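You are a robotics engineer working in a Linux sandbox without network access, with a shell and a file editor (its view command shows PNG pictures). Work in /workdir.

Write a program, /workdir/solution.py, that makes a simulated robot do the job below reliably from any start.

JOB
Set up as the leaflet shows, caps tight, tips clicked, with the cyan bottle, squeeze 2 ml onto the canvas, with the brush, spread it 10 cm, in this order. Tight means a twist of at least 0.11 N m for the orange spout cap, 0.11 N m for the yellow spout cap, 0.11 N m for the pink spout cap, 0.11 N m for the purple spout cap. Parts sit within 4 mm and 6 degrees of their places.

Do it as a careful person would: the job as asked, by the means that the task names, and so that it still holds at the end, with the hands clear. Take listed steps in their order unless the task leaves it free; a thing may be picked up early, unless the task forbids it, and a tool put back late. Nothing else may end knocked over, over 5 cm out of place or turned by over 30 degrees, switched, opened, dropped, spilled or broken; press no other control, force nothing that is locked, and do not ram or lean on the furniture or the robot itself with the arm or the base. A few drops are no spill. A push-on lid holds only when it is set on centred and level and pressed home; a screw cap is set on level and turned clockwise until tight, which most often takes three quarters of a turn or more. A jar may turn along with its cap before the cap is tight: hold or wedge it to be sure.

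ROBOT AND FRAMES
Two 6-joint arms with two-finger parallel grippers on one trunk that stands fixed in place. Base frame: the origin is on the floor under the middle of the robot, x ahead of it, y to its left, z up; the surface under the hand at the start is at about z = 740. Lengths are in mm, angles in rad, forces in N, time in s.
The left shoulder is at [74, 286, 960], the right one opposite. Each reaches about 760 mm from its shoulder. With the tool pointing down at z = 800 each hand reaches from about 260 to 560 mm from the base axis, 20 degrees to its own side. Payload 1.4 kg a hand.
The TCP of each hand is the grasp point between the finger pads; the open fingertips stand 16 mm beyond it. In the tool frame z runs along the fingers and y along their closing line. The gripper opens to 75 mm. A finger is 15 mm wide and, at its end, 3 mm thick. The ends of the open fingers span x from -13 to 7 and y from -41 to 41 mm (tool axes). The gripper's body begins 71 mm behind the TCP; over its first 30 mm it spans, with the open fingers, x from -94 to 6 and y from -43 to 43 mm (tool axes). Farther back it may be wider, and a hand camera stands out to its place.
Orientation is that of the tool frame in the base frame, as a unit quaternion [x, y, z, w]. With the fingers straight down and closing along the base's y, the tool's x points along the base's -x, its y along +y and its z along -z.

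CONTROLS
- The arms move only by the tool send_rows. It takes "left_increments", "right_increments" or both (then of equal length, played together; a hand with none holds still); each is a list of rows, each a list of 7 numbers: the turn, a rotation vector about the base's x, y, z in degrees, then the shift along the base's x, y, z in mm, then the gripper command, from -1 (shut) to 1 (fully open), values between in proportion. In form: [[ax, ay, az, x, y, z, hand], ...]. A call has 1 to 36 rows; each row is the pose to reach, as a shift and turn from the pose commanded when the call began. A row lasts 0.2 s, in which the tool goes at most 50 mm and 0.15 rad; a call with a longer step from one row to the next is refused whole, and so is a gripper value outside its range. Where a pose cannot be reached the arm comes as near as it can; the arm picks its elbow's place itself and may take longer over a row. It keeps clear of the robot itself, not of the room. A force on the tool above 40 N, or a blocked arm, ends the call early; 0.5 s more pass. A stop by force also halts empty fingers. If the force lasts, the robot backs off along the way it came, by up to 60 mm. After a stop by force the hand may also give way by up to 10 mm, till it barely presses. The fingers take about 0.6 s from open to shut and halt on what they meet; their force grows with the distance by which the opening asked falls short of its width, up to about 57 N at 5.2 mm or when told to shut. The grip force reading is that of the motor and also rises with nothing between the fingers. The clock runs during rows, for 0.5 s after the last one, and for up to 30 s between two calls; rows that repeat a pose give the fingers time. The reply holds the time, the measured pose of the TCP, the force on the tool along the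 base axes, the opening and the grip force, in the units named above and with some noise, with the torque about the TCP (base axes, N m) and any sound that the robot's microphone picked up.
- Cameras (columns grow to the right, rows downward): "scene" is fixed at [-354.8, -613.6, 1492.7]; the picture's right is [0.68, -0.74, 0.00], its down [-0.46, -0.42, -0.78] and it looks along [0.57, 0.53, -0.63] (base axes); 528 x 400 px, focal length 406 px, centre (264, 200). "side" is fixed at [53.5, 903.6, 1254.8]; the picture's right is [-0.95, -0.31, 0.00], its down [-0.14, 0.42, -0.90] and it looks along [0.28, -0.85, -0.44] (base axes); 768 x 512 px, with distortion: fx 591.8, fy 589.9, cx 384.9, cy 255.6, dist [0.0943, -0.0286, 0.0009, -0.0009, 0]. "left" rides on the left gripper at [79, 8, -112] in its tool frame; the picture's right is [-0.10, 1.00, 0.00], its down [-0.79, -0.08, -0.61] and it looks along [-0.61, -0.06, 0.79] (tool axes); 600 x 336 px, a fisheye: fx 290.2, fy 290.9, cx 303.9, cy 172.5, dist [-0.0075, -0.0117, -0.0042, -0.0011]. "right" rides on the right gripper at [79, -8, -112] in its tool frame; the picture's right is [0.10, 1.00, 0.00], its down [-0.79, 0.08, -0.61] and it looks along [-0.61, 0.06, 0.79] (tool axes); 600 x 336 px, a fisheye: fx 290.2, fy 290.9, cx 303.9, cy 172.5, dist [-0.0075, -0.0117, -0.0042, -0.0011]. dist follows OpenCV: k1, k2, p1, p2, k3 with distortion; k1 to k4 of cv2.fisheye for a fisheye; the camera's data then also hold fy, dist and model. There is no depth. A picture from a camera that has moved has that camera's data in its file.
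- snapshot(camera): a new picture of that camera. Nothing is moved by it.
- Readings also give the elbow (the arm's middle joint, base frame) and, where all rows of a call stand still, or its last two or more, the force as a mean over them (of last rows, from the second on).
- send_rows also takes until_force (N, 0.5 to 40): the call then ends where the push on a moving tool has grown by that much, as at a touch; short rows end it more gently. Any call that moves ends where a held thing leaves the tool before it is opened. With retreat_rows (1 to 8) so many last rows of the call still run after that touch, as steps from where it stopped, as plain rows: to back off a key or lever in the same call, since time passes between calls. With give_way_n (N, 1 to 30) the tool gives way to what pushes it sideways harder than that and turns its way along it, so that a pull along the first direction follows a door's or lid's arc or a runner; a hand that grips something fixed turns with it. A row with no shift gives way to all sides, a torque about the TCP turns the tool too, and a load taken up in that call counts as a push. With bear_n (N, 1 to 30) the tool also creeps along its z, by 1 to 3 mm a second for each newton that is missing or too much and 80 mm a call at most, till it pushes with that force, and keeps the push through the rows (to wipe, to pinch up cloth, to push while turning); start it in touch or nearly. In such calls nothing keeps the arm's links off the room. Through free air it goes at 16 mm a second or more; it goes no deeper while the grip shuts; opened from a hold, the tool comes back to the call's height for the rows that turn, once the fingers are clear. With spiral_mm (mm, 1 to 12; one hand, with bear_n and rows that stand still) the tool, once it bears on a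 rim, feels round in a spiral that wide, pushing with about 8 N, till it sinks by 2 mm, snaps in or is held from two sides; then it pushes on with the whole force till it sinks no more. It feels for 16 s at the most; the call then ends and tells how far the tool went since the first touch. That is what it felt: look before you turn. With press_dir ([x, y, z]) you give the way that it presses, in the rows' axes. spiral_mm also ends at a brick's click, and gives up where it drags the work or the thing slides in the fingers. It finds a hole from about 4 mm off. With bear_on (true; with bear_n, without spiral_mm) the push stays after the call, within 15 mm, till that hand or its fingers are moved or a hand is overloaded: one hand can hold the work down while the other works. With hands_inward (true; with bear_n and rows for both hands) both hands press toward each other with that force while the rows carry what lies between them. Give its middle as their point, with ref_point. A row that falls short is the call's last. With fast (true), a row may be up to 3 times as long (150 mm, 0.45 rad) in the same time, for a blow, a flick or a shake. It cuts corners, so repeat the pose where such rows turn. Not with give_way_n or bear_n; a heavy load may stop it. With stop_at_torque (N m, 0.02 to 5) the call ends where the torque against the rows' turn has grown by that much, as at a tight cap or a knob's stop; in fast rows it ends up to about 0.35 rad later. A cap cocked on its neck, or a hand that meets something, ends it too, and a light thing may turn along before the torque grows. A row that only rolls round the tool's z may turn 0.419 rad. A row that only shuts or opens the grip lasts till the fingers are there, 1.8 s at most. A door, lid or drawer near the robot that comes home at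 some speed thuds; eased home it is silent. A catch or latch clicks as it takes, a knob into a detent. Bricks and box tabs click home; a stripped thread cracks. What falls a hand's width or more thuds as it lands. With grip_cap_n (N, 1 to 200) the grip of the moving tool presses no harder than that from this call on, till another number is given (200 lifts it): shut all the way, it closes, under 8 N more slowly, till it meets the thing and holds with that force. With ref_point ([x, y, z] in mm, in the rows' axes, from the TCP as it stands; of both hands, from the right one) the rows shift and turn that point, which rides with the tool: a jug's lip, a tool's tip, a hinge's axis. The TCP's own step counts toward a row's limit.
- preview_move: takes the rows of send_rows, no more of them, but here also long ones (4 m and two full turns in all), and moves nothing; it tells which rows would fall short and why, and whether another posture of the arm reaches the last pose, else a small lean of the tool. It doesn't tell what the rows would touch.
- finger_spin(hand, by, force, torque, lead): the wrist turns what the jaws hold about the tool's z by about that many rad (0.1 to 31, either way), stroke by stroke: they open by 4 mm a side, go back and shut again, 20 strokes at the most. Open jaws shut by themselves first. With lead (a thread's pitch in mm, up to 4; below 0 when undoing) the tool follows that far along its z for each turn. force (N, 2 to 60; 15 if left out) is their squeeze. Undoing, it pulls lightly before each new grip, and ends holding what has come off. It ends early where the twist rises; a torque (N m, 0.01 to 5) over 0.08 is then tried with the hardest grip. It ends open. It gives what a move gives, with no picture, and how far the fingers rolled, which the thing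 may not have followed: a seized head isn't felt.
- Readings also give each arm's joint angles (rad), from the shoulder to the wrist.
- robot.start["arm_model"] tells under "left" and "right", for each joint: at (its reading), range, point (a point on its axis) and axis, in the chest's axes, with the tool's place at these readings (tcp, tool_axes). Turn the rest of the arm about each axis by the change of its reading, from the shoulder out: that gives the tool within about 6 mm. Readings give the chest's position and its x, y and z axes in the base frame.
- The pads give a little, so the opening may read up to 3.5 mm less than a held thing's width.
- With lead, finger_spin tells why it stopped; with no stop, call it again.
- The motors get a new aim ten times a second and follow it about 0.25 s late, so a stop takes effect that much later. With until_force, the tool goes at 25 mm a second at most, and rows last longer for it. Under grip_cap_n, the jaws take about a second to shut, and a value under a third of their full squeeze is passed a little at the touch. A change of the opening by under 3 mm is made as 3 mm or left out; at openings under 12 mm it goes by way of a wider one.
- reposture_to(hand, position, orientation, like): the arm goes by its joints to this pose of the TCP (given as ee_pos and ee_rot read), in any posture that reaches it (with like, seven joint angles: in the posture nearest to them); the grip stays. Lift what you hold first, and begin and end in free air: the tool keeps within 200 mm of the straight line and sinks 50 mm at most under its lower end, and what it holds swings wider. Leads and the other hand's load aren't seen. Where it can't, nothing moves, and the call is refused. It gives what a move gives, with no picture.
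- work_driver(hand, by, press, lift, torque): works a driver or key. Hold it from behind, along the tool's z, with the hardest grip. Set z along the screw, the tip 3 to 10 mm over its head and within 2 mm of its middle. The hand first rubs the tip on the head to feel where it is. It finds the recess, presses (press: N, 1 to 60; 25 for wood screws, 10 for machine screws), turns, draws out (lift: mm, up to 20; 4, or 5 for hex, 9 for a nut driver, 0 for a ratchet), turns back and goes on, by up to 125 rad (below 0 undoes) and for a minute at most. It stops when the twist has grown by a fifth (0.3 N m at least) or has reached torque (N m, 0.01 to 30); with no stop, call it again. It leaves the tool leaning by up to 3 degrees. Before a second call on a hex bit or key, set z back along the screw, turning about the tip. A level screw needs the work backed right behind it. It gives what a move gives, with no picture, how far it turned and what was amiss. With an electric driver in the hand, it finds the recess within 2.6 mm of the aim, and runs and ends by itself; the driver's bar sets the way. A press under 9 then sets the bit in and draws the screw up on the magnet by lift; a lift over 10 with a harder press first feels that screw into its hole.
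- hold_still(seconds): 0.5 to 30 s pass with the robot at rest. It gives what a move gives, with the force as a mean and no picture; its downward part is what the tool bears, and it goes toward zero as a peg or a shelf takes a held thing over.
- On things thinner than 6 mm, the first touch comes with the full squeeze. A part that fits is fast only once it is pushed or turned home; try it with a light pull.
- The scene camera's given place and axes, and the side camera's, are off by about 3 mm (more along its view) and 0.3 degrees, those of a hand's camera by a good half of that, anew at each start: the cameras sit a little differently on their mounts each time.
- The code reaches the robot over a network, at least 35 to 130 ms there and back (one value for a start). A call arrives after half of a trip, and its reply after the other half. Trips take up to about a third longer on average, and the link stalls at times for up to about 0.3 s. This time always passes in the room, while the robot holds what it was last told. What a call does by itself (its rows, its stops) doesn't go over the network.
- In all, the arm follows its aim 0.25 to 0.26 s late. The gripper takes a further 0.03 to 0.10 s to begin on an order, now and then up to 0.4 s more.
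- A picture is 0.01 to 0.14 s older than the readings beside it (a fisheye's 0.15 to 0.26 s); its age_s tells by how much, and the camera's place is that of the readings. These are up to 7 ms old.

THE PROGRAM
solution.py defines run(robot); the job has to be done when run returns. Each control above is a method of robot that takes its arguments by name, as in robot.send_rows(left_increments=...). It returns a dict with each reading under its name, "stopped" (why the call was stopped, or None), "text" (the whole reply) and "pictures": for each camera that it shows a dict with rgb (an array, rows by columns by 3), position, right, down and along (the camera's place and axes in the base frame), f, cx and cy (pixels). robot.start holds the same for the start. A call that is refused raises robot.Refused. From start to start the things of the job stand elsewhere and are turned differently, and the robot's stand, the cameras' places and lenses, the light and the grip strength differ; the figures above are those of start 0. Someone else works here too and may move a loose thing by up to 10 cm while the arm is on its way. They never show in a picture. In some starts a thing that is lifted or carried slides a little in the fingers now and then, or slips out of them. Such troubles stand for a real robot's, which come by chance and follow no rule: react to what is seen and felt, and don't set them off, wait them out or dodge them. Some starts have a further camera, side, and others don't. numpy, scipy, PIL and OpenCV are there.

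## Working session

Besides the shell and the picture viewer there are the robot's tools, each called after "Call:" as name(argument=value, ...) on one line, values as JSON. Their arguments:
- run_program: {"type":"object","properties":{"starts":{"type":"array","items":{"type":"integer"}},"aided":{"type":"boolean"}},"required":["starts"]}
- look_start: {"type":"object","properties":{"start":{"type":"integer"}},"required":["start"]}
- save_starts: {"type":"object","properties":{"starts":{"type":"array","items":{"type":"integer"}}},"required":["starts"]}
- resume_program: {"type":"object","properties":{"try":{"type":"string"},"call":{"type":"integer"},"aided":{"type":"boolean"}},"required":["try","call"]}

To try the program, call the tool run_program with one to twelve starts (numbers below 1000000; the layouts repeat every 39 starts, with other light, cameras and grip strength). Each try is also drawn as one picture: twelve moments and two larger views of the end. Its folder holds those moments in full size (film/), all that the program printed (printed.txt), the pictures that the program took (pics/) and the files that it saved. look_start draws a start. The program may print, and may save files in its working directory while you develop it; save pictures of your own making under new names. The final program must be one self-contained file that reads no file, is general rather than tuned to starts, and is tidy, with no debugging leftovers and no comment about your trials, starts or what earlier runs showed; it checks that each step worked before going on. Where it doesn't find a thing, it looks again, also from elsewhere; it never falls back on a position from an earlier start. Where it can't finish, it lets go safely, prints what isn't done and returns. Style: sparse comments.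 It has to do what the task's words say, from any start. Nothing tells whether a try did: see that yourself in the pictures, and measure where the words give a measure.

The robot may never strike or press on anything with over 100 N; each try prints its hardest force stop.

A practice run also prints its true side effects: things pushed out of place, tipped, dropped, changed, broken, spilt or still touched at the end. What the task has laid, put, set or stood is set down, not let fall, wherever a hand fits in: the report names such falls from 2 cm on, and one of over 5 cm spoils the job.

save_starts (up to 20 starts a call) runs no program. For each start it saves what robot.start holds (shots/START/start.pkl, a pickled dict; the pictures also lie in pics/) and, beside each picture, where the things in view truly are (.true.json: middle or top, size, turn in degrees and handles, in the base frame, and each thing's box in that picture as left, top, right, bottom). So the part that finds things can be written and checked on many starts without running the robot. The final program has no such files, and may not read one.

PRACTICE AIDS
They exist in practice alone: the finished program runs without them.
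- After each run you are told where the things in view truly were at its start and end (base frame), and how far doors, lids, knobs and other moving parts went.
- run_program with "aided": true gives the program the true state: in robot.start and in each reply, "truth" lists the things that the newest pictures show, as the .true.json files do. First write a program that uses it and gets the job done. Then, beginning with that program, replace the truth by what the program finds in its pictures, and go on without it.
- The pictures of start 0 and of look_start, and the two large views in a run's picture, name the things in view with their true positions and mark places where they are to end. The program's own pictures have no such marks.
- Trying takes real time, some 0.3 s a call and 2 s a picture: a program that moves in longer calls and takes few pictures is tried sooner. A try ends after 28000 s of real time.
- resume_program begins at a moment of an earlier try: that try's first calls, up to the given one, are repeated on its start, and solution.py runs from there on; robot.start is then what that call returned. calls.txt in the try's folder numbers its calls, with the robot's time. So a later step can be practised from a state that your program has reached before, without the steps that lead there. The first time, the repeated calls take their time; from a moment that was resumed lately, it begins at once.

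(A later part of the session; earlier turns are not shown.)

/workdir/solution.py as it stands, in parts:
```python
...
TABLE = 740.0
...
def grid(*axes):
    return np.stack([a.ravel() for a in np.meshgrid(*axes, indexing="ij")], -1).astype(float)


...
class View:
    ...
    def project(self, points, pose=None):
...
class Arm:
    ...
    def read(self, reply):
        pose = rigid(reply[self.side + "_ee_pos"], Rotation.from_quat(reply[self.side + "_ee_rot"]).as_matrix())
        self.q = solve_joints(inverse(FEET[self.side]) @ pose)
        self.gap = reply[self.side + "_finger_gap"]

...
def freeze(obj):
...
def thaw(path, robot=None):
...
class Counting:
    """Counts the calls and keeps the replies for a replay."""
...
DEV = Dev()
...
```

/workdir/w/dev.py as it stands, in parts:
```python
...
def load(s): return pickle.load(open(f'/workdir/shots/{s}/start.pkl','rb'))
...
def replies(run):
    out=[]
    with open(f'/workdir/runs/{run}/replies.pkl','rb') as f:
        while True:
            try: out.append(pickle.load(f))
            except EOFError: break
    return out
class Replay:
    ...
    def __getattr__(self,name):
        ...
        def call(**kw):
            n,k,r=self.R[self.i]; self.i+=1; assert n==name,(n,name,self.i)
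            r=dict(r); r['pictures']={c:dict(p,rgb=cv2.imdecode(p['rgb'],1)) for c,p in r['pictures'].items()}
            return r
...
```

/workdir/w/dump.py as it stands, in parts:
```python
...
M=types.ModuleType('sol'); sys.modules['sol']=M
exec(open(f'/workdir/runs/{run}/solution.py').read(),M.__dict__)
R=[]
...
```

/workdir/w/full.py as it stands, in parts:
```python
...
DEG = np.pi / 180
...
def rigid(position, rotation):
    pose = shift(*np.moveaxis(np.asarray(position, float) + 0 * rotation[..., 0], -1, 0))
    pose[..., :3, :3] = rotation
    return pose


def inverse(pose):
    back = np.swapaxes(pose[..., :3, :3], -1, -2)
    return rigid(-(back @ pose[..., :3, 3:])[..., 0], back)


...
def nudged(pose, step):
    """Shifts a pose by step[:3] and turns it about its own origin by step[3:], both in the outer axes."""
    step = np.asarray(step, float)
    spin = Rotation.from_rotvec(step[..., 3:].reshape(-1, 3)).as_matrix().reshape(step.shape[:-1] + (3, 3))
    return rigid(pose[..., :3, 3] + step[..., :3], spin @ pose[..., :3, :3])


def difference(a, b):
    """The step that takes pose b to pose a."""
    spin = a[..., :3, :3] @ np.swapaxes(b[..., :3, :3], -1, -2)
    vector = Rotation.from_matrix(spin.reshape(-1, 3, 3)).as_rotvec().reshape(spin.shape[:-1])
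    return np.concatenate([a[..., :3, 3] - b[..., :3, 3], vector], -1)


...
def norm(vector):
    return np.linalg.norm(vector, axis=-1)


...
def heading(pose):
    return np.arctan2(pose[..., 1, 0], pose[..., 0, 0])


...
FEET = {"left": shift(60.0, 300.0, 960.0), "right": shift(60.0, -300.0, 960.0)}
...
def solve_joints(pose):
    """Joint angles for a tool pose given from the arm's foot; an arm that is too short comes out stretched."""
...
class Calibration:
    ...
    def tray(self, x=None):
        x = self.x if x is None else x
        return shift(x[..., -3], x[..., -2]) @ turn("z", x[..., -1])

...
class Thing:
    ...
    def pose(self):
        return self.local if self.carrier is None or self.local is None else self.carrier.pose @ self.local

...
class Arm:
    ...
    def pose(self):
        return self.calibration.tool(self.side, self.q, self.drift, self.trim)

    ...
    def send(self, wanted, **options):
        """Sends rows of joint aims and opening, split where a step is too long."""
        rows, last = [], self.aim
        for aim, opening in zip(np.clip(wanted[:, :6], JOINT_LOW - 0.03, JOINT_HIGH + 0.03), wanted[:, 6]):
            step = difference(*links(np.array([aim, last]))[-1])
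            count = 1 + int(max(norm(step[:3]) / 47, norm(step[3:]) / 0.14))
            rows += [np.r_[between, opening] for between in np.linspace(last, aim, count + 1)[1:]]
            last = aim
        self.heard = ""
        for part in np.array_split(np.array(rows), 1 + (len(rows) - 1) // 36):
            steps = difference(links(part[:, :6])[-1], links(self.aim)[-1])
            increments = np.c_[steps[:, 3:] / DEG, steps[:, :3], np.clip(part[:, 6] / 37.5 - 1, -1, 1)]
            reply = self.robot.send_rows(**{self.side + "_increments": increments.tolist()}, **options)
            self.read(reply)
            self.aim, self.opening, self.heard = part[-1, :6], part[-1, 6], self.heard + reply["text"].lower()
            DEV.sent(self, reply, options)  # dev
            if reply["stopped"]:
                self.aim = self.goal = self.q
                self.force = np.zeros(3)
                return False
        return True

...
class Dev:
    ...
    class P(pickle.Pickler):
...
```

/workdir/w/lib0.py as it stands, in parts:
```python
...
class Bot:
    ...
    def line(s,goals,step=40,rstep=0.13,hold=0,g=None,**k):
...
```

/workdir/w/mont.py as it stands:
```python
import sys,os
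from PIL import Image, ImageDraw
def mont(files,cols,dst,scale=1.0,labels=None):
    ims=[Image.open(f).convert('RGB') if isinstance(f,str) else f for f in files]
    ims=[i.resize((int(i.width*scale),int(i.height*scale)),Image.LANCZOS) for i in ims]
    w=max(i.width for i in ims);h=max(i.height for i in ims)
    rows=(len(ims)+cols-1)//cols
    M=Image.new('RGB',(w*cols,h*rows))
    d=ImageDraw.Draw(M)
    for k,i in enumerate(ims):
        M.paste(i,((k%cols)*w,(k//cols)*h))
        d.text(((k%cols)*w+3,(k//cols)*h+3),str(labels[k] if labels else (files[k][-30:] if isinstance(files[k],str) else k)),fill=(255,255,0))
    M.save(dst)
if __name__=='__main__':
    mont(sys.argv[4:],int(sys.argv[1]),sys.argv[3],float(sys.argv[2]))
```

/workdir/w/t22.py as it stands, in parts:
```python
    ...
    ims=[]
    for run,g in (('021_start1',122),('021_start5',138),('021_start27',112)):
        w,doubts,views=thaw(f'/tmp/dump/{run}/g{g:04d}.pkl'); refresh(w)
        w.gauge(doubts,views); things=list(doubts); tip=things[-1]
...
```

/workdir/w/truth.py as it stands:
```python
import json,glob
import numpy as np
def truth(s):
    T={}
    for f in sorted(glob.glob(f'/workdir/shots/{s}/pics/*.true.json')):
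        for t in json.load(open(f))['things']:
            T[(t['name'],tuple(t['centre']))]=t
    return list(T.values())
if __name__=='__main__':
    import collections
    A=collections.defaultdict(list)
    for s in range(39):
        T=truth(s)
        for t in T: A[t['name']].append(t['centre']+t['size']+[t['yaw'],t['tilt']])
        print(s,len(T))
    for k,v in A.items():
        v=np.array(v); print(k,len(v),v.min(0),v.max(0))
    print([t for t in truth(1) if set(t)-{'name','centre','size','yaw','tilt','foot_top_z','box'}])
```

View /workdir/w/a.png

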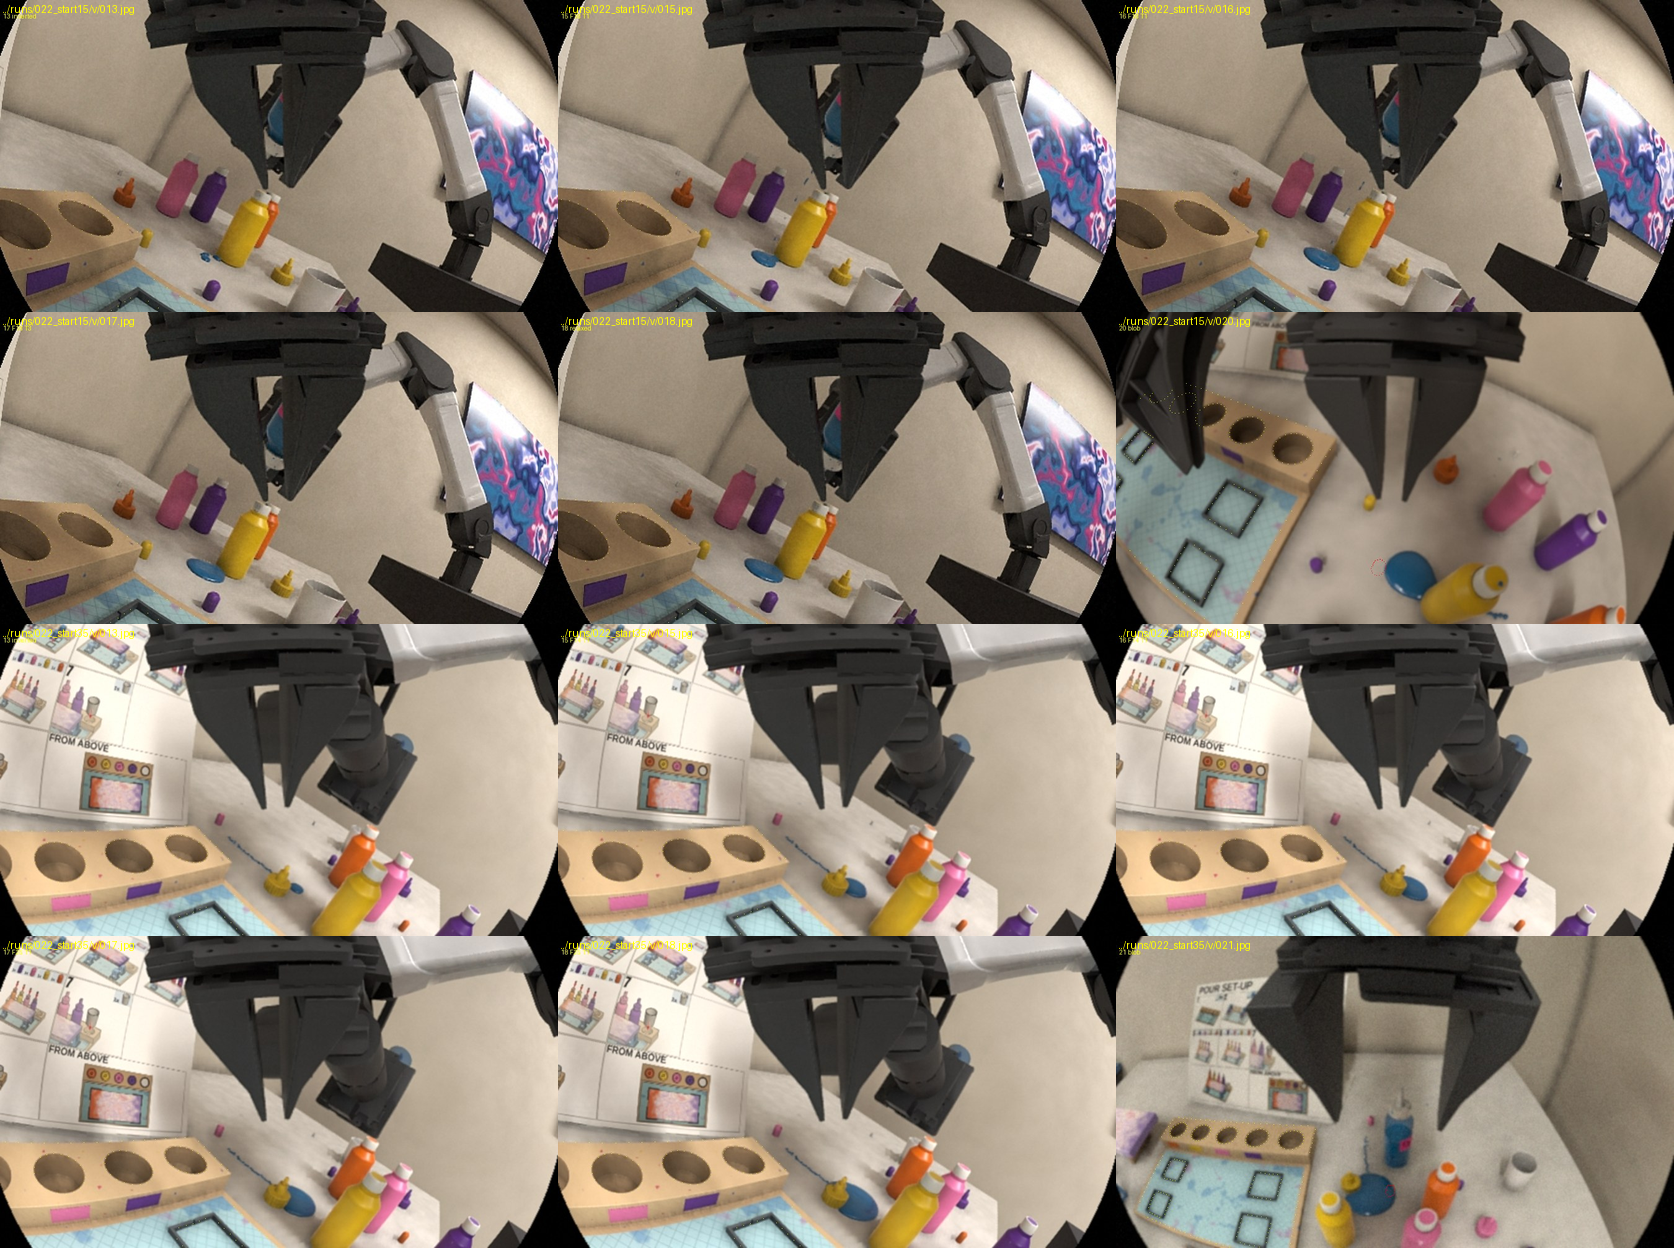

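```bash
cd /workdir/w; cat > dumpv.py <<'E'
"""replay a run with its own code and dump every view (with the world)"""
import sys,os,pickle,types,cv2
run=sys.argv[1]
M=types.ModuleType('sol'); sys.modules['sol']=M
exec(open(f'/workdir/runs/{run}/solution.py').read(),M.__dict__)
R=[]
with open(f'/workdir/runs/{run}/replies.pkl','rb') as f:
    while True:
        try: R.append(pickle.load(f))
        except EOFError: break
class Replay:
    class Refused(Exception): pass
    def __init__(self): self.start=R[0][2]; self.i=1
    def __getattr__(self,name):
        if name.startswith('__'): raise AttributeError(name)
        def call(**kw):
            n,k,r=R[self.i]; self.i+=1; assert n==name,(n,name,self.i)
            r=dict(r); r['pictures']={c:dict(p,rgb=cv2.imdecode(p['rgb'],1)) for c,p in r['pictures'].items()}
            return r
        return call
d=f'/tmp/dump/{run}'; os.makedirs(d,exist_ok=True); os.chdir(d)
M.DEV.draw=lambda *a,**k:None; M.Counting.keep=lambda *a:None
old=M.DEV.viewed
def viewed(w,v):
    old(w,v); c=v.cache; v.cache={}
    pickle.dump(dict(state=M.freeze((w,v)),calls=M.DEV.calls,n=M.DEV.n),open(f'v{M.DEV.n:03d}.pkl','wb')); v.cache=c
M.DEV.viewed=viewed
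try: M.run(Replay())
except Exception as e: print(run,'ended',repr(e))
E
(python dumpv.py 022_start27 & python dumpv.py 022_start15; wait; python dumpv.py 022_start35); cat > t24.py <<'E'
from dev import *
def top(v,c,z,half=60,px=0.35):
    a=np.arange(half,-half,-px); P=grid(c[0]+a,c[1]+a,[z]); pix=v.project(P).reshape(len(a),len(a),2).astype(np.float32)
    im=Image.fromarray(cv2.remap(np.ascontiguousarray(v.rgb),pix[...,0],pix[...,1],cv2.INTER_CUBIC)); d=ImageDraw.Draw(im)
    for k in range(0,2*half,10): d.line((k/px,im.height-6,k/px,im.height),fill=(255,0,0)); d.line((0,k/px,6,k/px),fill=(255,0,0))
    return im
if __name__=='__main__':
    ims=[];L=[]
    for s,c,ns in ((27,(470,-290),(13,16,17,18,22)),(15,(430,-235),(13,15,16,17,20)),(35,(470,-357),(13,15,16,17,21))):
        for n in ns:
            w,v=thaw(f'/tmp/dump/022_start{s}/v{n:03d}.pkl'); ims.append(top(v,c,TABLE+2)); L.append(f'{s} {n}')
    mont(ims,5,'a.png',labels=L)
E
python t24.py
```

```text
(no output)
```

View /workdir/w/a.png

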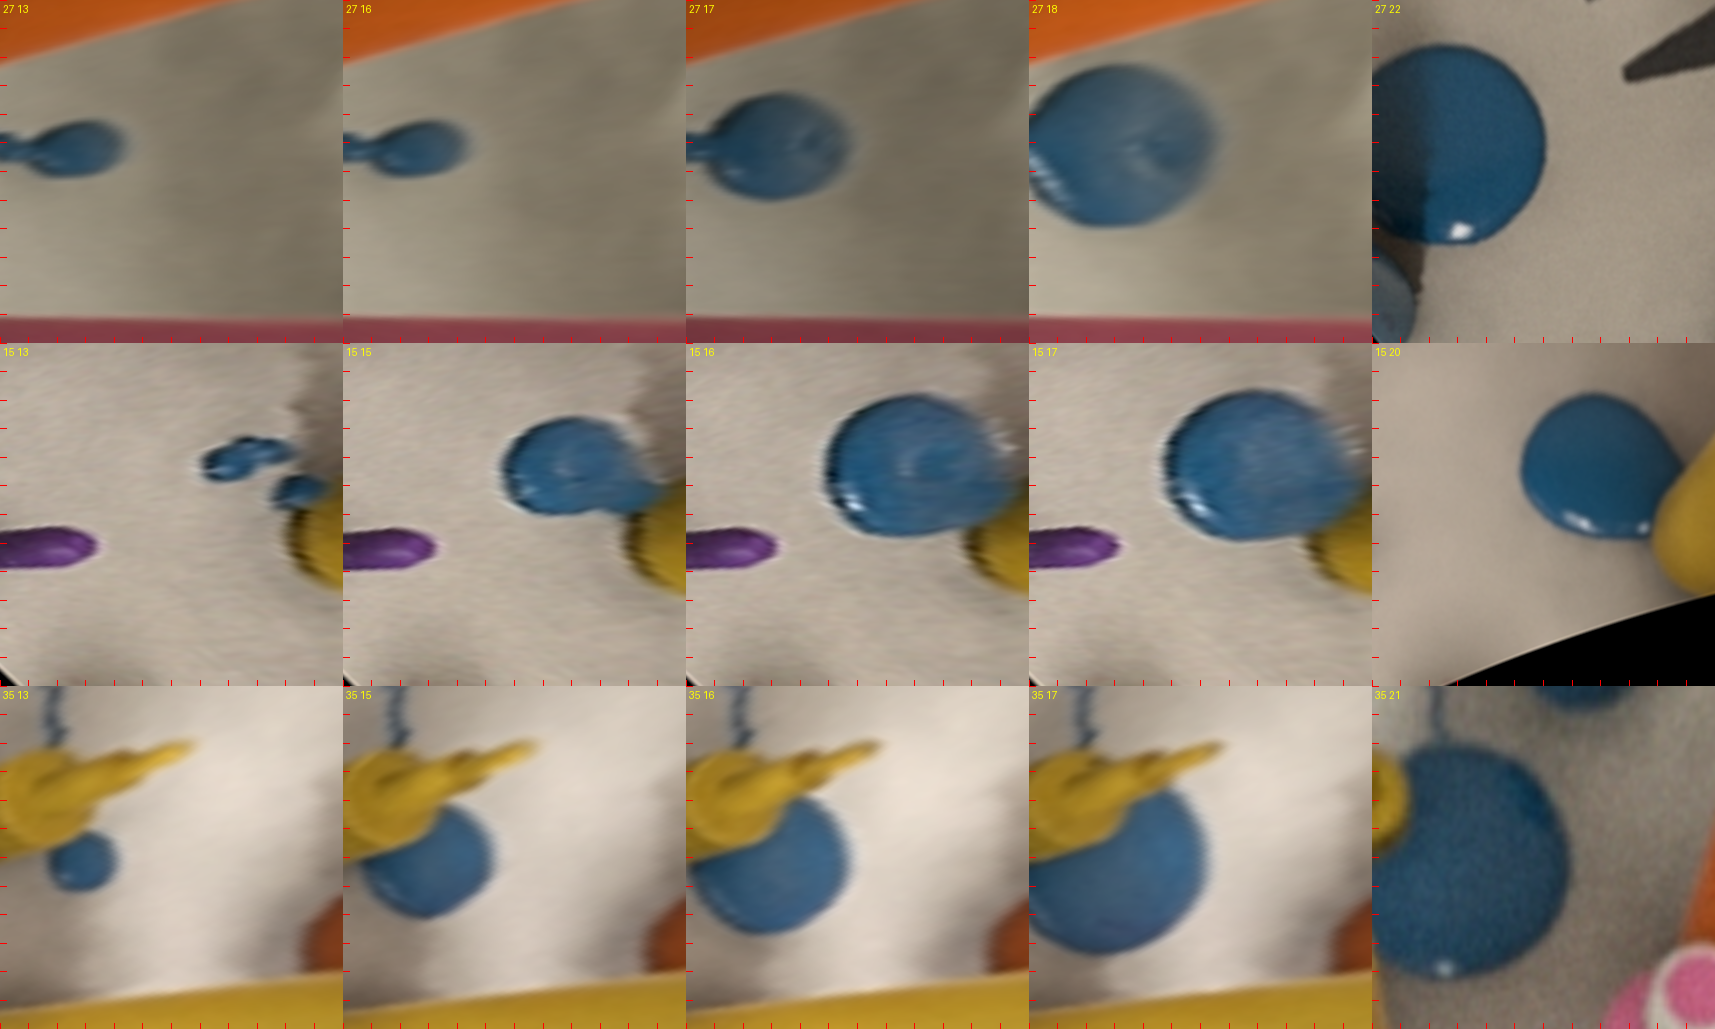

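```bash
cd /workdir/w; cat > t25.py <<'E'
from dev import *
import glob
for run in ['021_start1','021_start5','021_start27','022_start0','022_start1']:
    R=replies(run); cmd={s:rigid(R[0][2][s+'_ee_pos'],Rotation.from_quat(R[0][2][s+'_ee_rot']).as_matrix()) for s in FEET}; meas=dict(cmd)
    for i,(n,k,r) in enumerate(R):
        if n!='send_rows': continue
        for s in FEET:
            rows=k.get(s+'_increments')
            if not rows: continue
            rows=np.array(rows); P=nudged(cmd[s],np.c_[rows[:,3:6],rows[:,:3]*DEG]); new=rigid(r[s+'_ee_pos'],Rotation.from_quat(r[s+'_ee_rot']).as_matrix())
            d=difference(P,meas[s]); q=solve_joints(inverse(FEET[s])@P)-solve_joints(inverse(FEET[s])@meas[s])
            if norm(difference(new,meas[s])[:3])<25 and norm(d[:,:3]).max()>95:
                j=int(r['stopped'].split()[3])-1 if r['stopped'] else norm(d[:,:3]).argmax()
                print(run,i,len(rows),j,'pos %.0f max %.0f dz %.0f rot %.2f'%(norm(d[j,:3]),norm(d[:,:3]).max(),d[j,2],norm(d[j,3:])),q[j],'STOP' if r['stopped'] else '')
            cmd[s]=new if r['stopped'] else P[-1]; meas[s]=new
E
python t25.py; python - <<'E'
import sys; sys.path.insert(0,'/workdir/w')
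from dev import *
import glob
for f in sorted(glob.glob('/workdir/runs/008_start*/state_survey.pkl')+glob.glob('/workdir/runs/022_start*/state_survey.pkl')):
    w=thaw(f); T=inverse(w.tray.pose)
    print(f.split('/')[3],w.tray.pose[:2,3].round(),'brush',(T@w.brush.pose)[:2,3].round(),round(heading(w.brush.pose)/DEG),'cyan',(T@w.cyan.pose)[:2,3].round(),[t.name for t in w.things if t.lost])
E
```

```text
021_start1 94 27 8 pos 212 max 212 dz -148 rot 0.78 [ 0.1   0.13  0.2   0.26 -0.41  0.37] 
021_start1 96 27 8 pos 219 max 219 dz -157 rot 0.78 [ 0.09  0.15  0.19  0.27 -0.4   0.36] 
021_start1 98 27 8 pos 217 max 217 dz -155 rot 0.77 [ 0.09  0.14  0.2   0.25 -0.39  0.36] 
021_start1 124 13 5 pos 144 max 144 dz -120 rot 0.41 [-0.    0.12  0.07  0.22  0.01 -0.  ] 
021_start1 125 17 5 pos 219 max 219 dz -170 rot 0.66 [ 0.    0.18  0.09  0.39  0.   -0.  ] 
021_start1 126 19 9 pos 271 max 271 dz -200 rot 0.83 [-0.    0.22  0.14  0.46  0.01 -0.01] STOP
021_start1 141 13 5 pos 125 max 125 dz -111 rot 0.31 [0.   0.1  0.09 0.12 0.   0.01] 
021_start1 142 17 8 pos 175 max 200 dz -146 rot 0.47 [0.01 0.13 0.13 0.21 0.01 0.  ] STOP
021_start1 143 19 9 pos 264 max 264 dz -204 rot 0.75 [0.   0.18 0.21 0.36 0.01 0.  ] STOP
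021_start5 94 33 9 pos 98 max 98 dz -85 rot 0.66 [ 0.14 -0.1   0.41 -0.19 -0.62  0.43] 
021_start5 95 33 9 pos 100 max 100 dz -87 rot 0.67 [ 0.13 -0.09  0.39 -0.18 -0.62  0.43] 
021_start5 96 33 9 pos 99 max 99 dz -86 rot 0.66 [ 0.13 -0.09  0.38 -0.17 -0.62  0.43] 
021_start5 97 33 9 pos 99 max 99 dz -86 rot 0.66 [ 0.13 -0.08  0.37 -0.17 -0.62  0.43] 
021_start5 98 33 9 pos 100 max 100 dz -87 rot 0.66 [ 0.13 -0.09  0.39 -0.18 -0.63  0.43] 
021_start5 99 33 9 pos 98 max 98 dz -85 rot 0.66 [ 0.13 -0.09  0.39 -0.18 -0.63  0.43] 
021_start5 100 33 9 pos 100 max 100 dz -87 rot 0.66 [ 0.13 -0.08  0.38 -0.17 -0.63  0.43] 
021_start5 102 33 9 pos 99 max 99 dz -86 rot 0.67 [ 0.13 -0.09  0.38 -0.17 -0.63  0.43] 
021_start5 103 33 9 pos 99 max 99 dz -86 rot 0.66 [ 0.13 -0.08  0.37 -0.16 -0.62  0.43] 
021_start5 104 33 9 pos 99 max 99 dz -85 rot 0.66 [ 0.13 -0.09  0.39 -0.18 -0.63  0.43] 
021_start5 105 33 9 pos 99 max 99 dz -86 rot 0.66 [ 0.13 -0.09  0.39 -0.18 -0.62  0.43] 
021_start5 109 27 8 pos 261 max 261 dz -195 rot 0.87 [ 0.11  0.13  0.25  0.32 -0.48  0.31] 
021_start5 111 27 11 pos 183 max 269 dz -150 rot 0.78 [ 0.14  0.1   0.16  0.21 -0.62  0.39] STOP
021_start5 113 30 13 pos 225 max 268 dz -178 rot 0.65 [ 0.01  0.18  0.06  0.41 -0.03  0.03] STOP
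021_start5 140 13 5 pos 135 max 135 dz -108 rot 0.40 [0.   0.1  0.08 0.22 0.01 0.  ] 
021_start5 141 17 5 pos 205 max 205 dz -151 rot 0.64 [-0.    0.16  0.11  0.37  0.01 -0.  ] 
021_start5 142 17 5 pos 254 max 254 dz -176 rot 0.80 [0.   0.2  0.15 0.45 0.01 0.  ] 
021_start5 156 13 5 pos 135 max 135 dz -109 rot 0.40 [-0.    0.11  0.07  0.22  0.01 -0.  ] 
021_start5 157 17 5 pos 206 max 206 dz -152 rot 0.64 [-0.    0.16  0.1   0.37  0.01 -0.  ] 
021_start5 158 17 5 pos 257 max 257 dz -176 rot 0.81 [-0.    0.2   0.15  0.47  0.02 -0.  ] 
008_start1 [485.  47.] brush [-158.  -14.] 87 cyan [  33. -367.] []
008_start10 [520.   5.] brush [-145.   66.] 80 cyan [ 159. -374.] []
008_start11 [436.  47.] brush [-124.  -54.] 90 cyan [-98. 496.] []
008_start12 [476.  54.] brush [-185.   -3.] 76 cyan [  52. -305.] []
008_start2 [528.  95.] brush [-134.  -29.] 89 cyan [   7. -232.] []
008_start3 [482.  42.] brush [-155.  -56.] 88 cyan [  37. -352.] ['pink cap']
008_start4 [480.  41.] brush [-124.  -47.] 87 cyan [ 151. -257.] []
008_start5 [529.  51.] brush [-162.  -36.] 86 cyan [  22. -409.] []
008_start6 [426.   1.] brush [-165.  -45.] 89 cyan [-124. -309.] []
008_start7 [471.   9.] brush [-158.    9.] 91 cyan [ 243. -272.] []
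008_start8 [520.  97.] brush [-139.  -21.] 90 cyan [-101. -232.] []
008_start9 [481.  -2.] brush [-140.  -29.] 98 cyan [ 105. -361.] []
022_start0 [372.  -1.] brush [-135.   89.] 85 cyan [ -41. -286.] []
022_start1 [483.  46.] brush [-158.  -14.] 87 cyan [  34. -367.] []
022_start15 [388.  50.] brush [-148.  -11.] 87 cyan [ -70. -495.] []
022_start27 [367.  98.] brush [-137.  -67.] 94 cyan [  51. -321.] ['purple tip']
022_start35 [419. -48.] brush [-126. -100.] 88 cyan [ 119. -324.] ['purple tip']
022_start6 [426.   1.] brush [-165.  -45.] 90 cyan [-125. -309.] []
```

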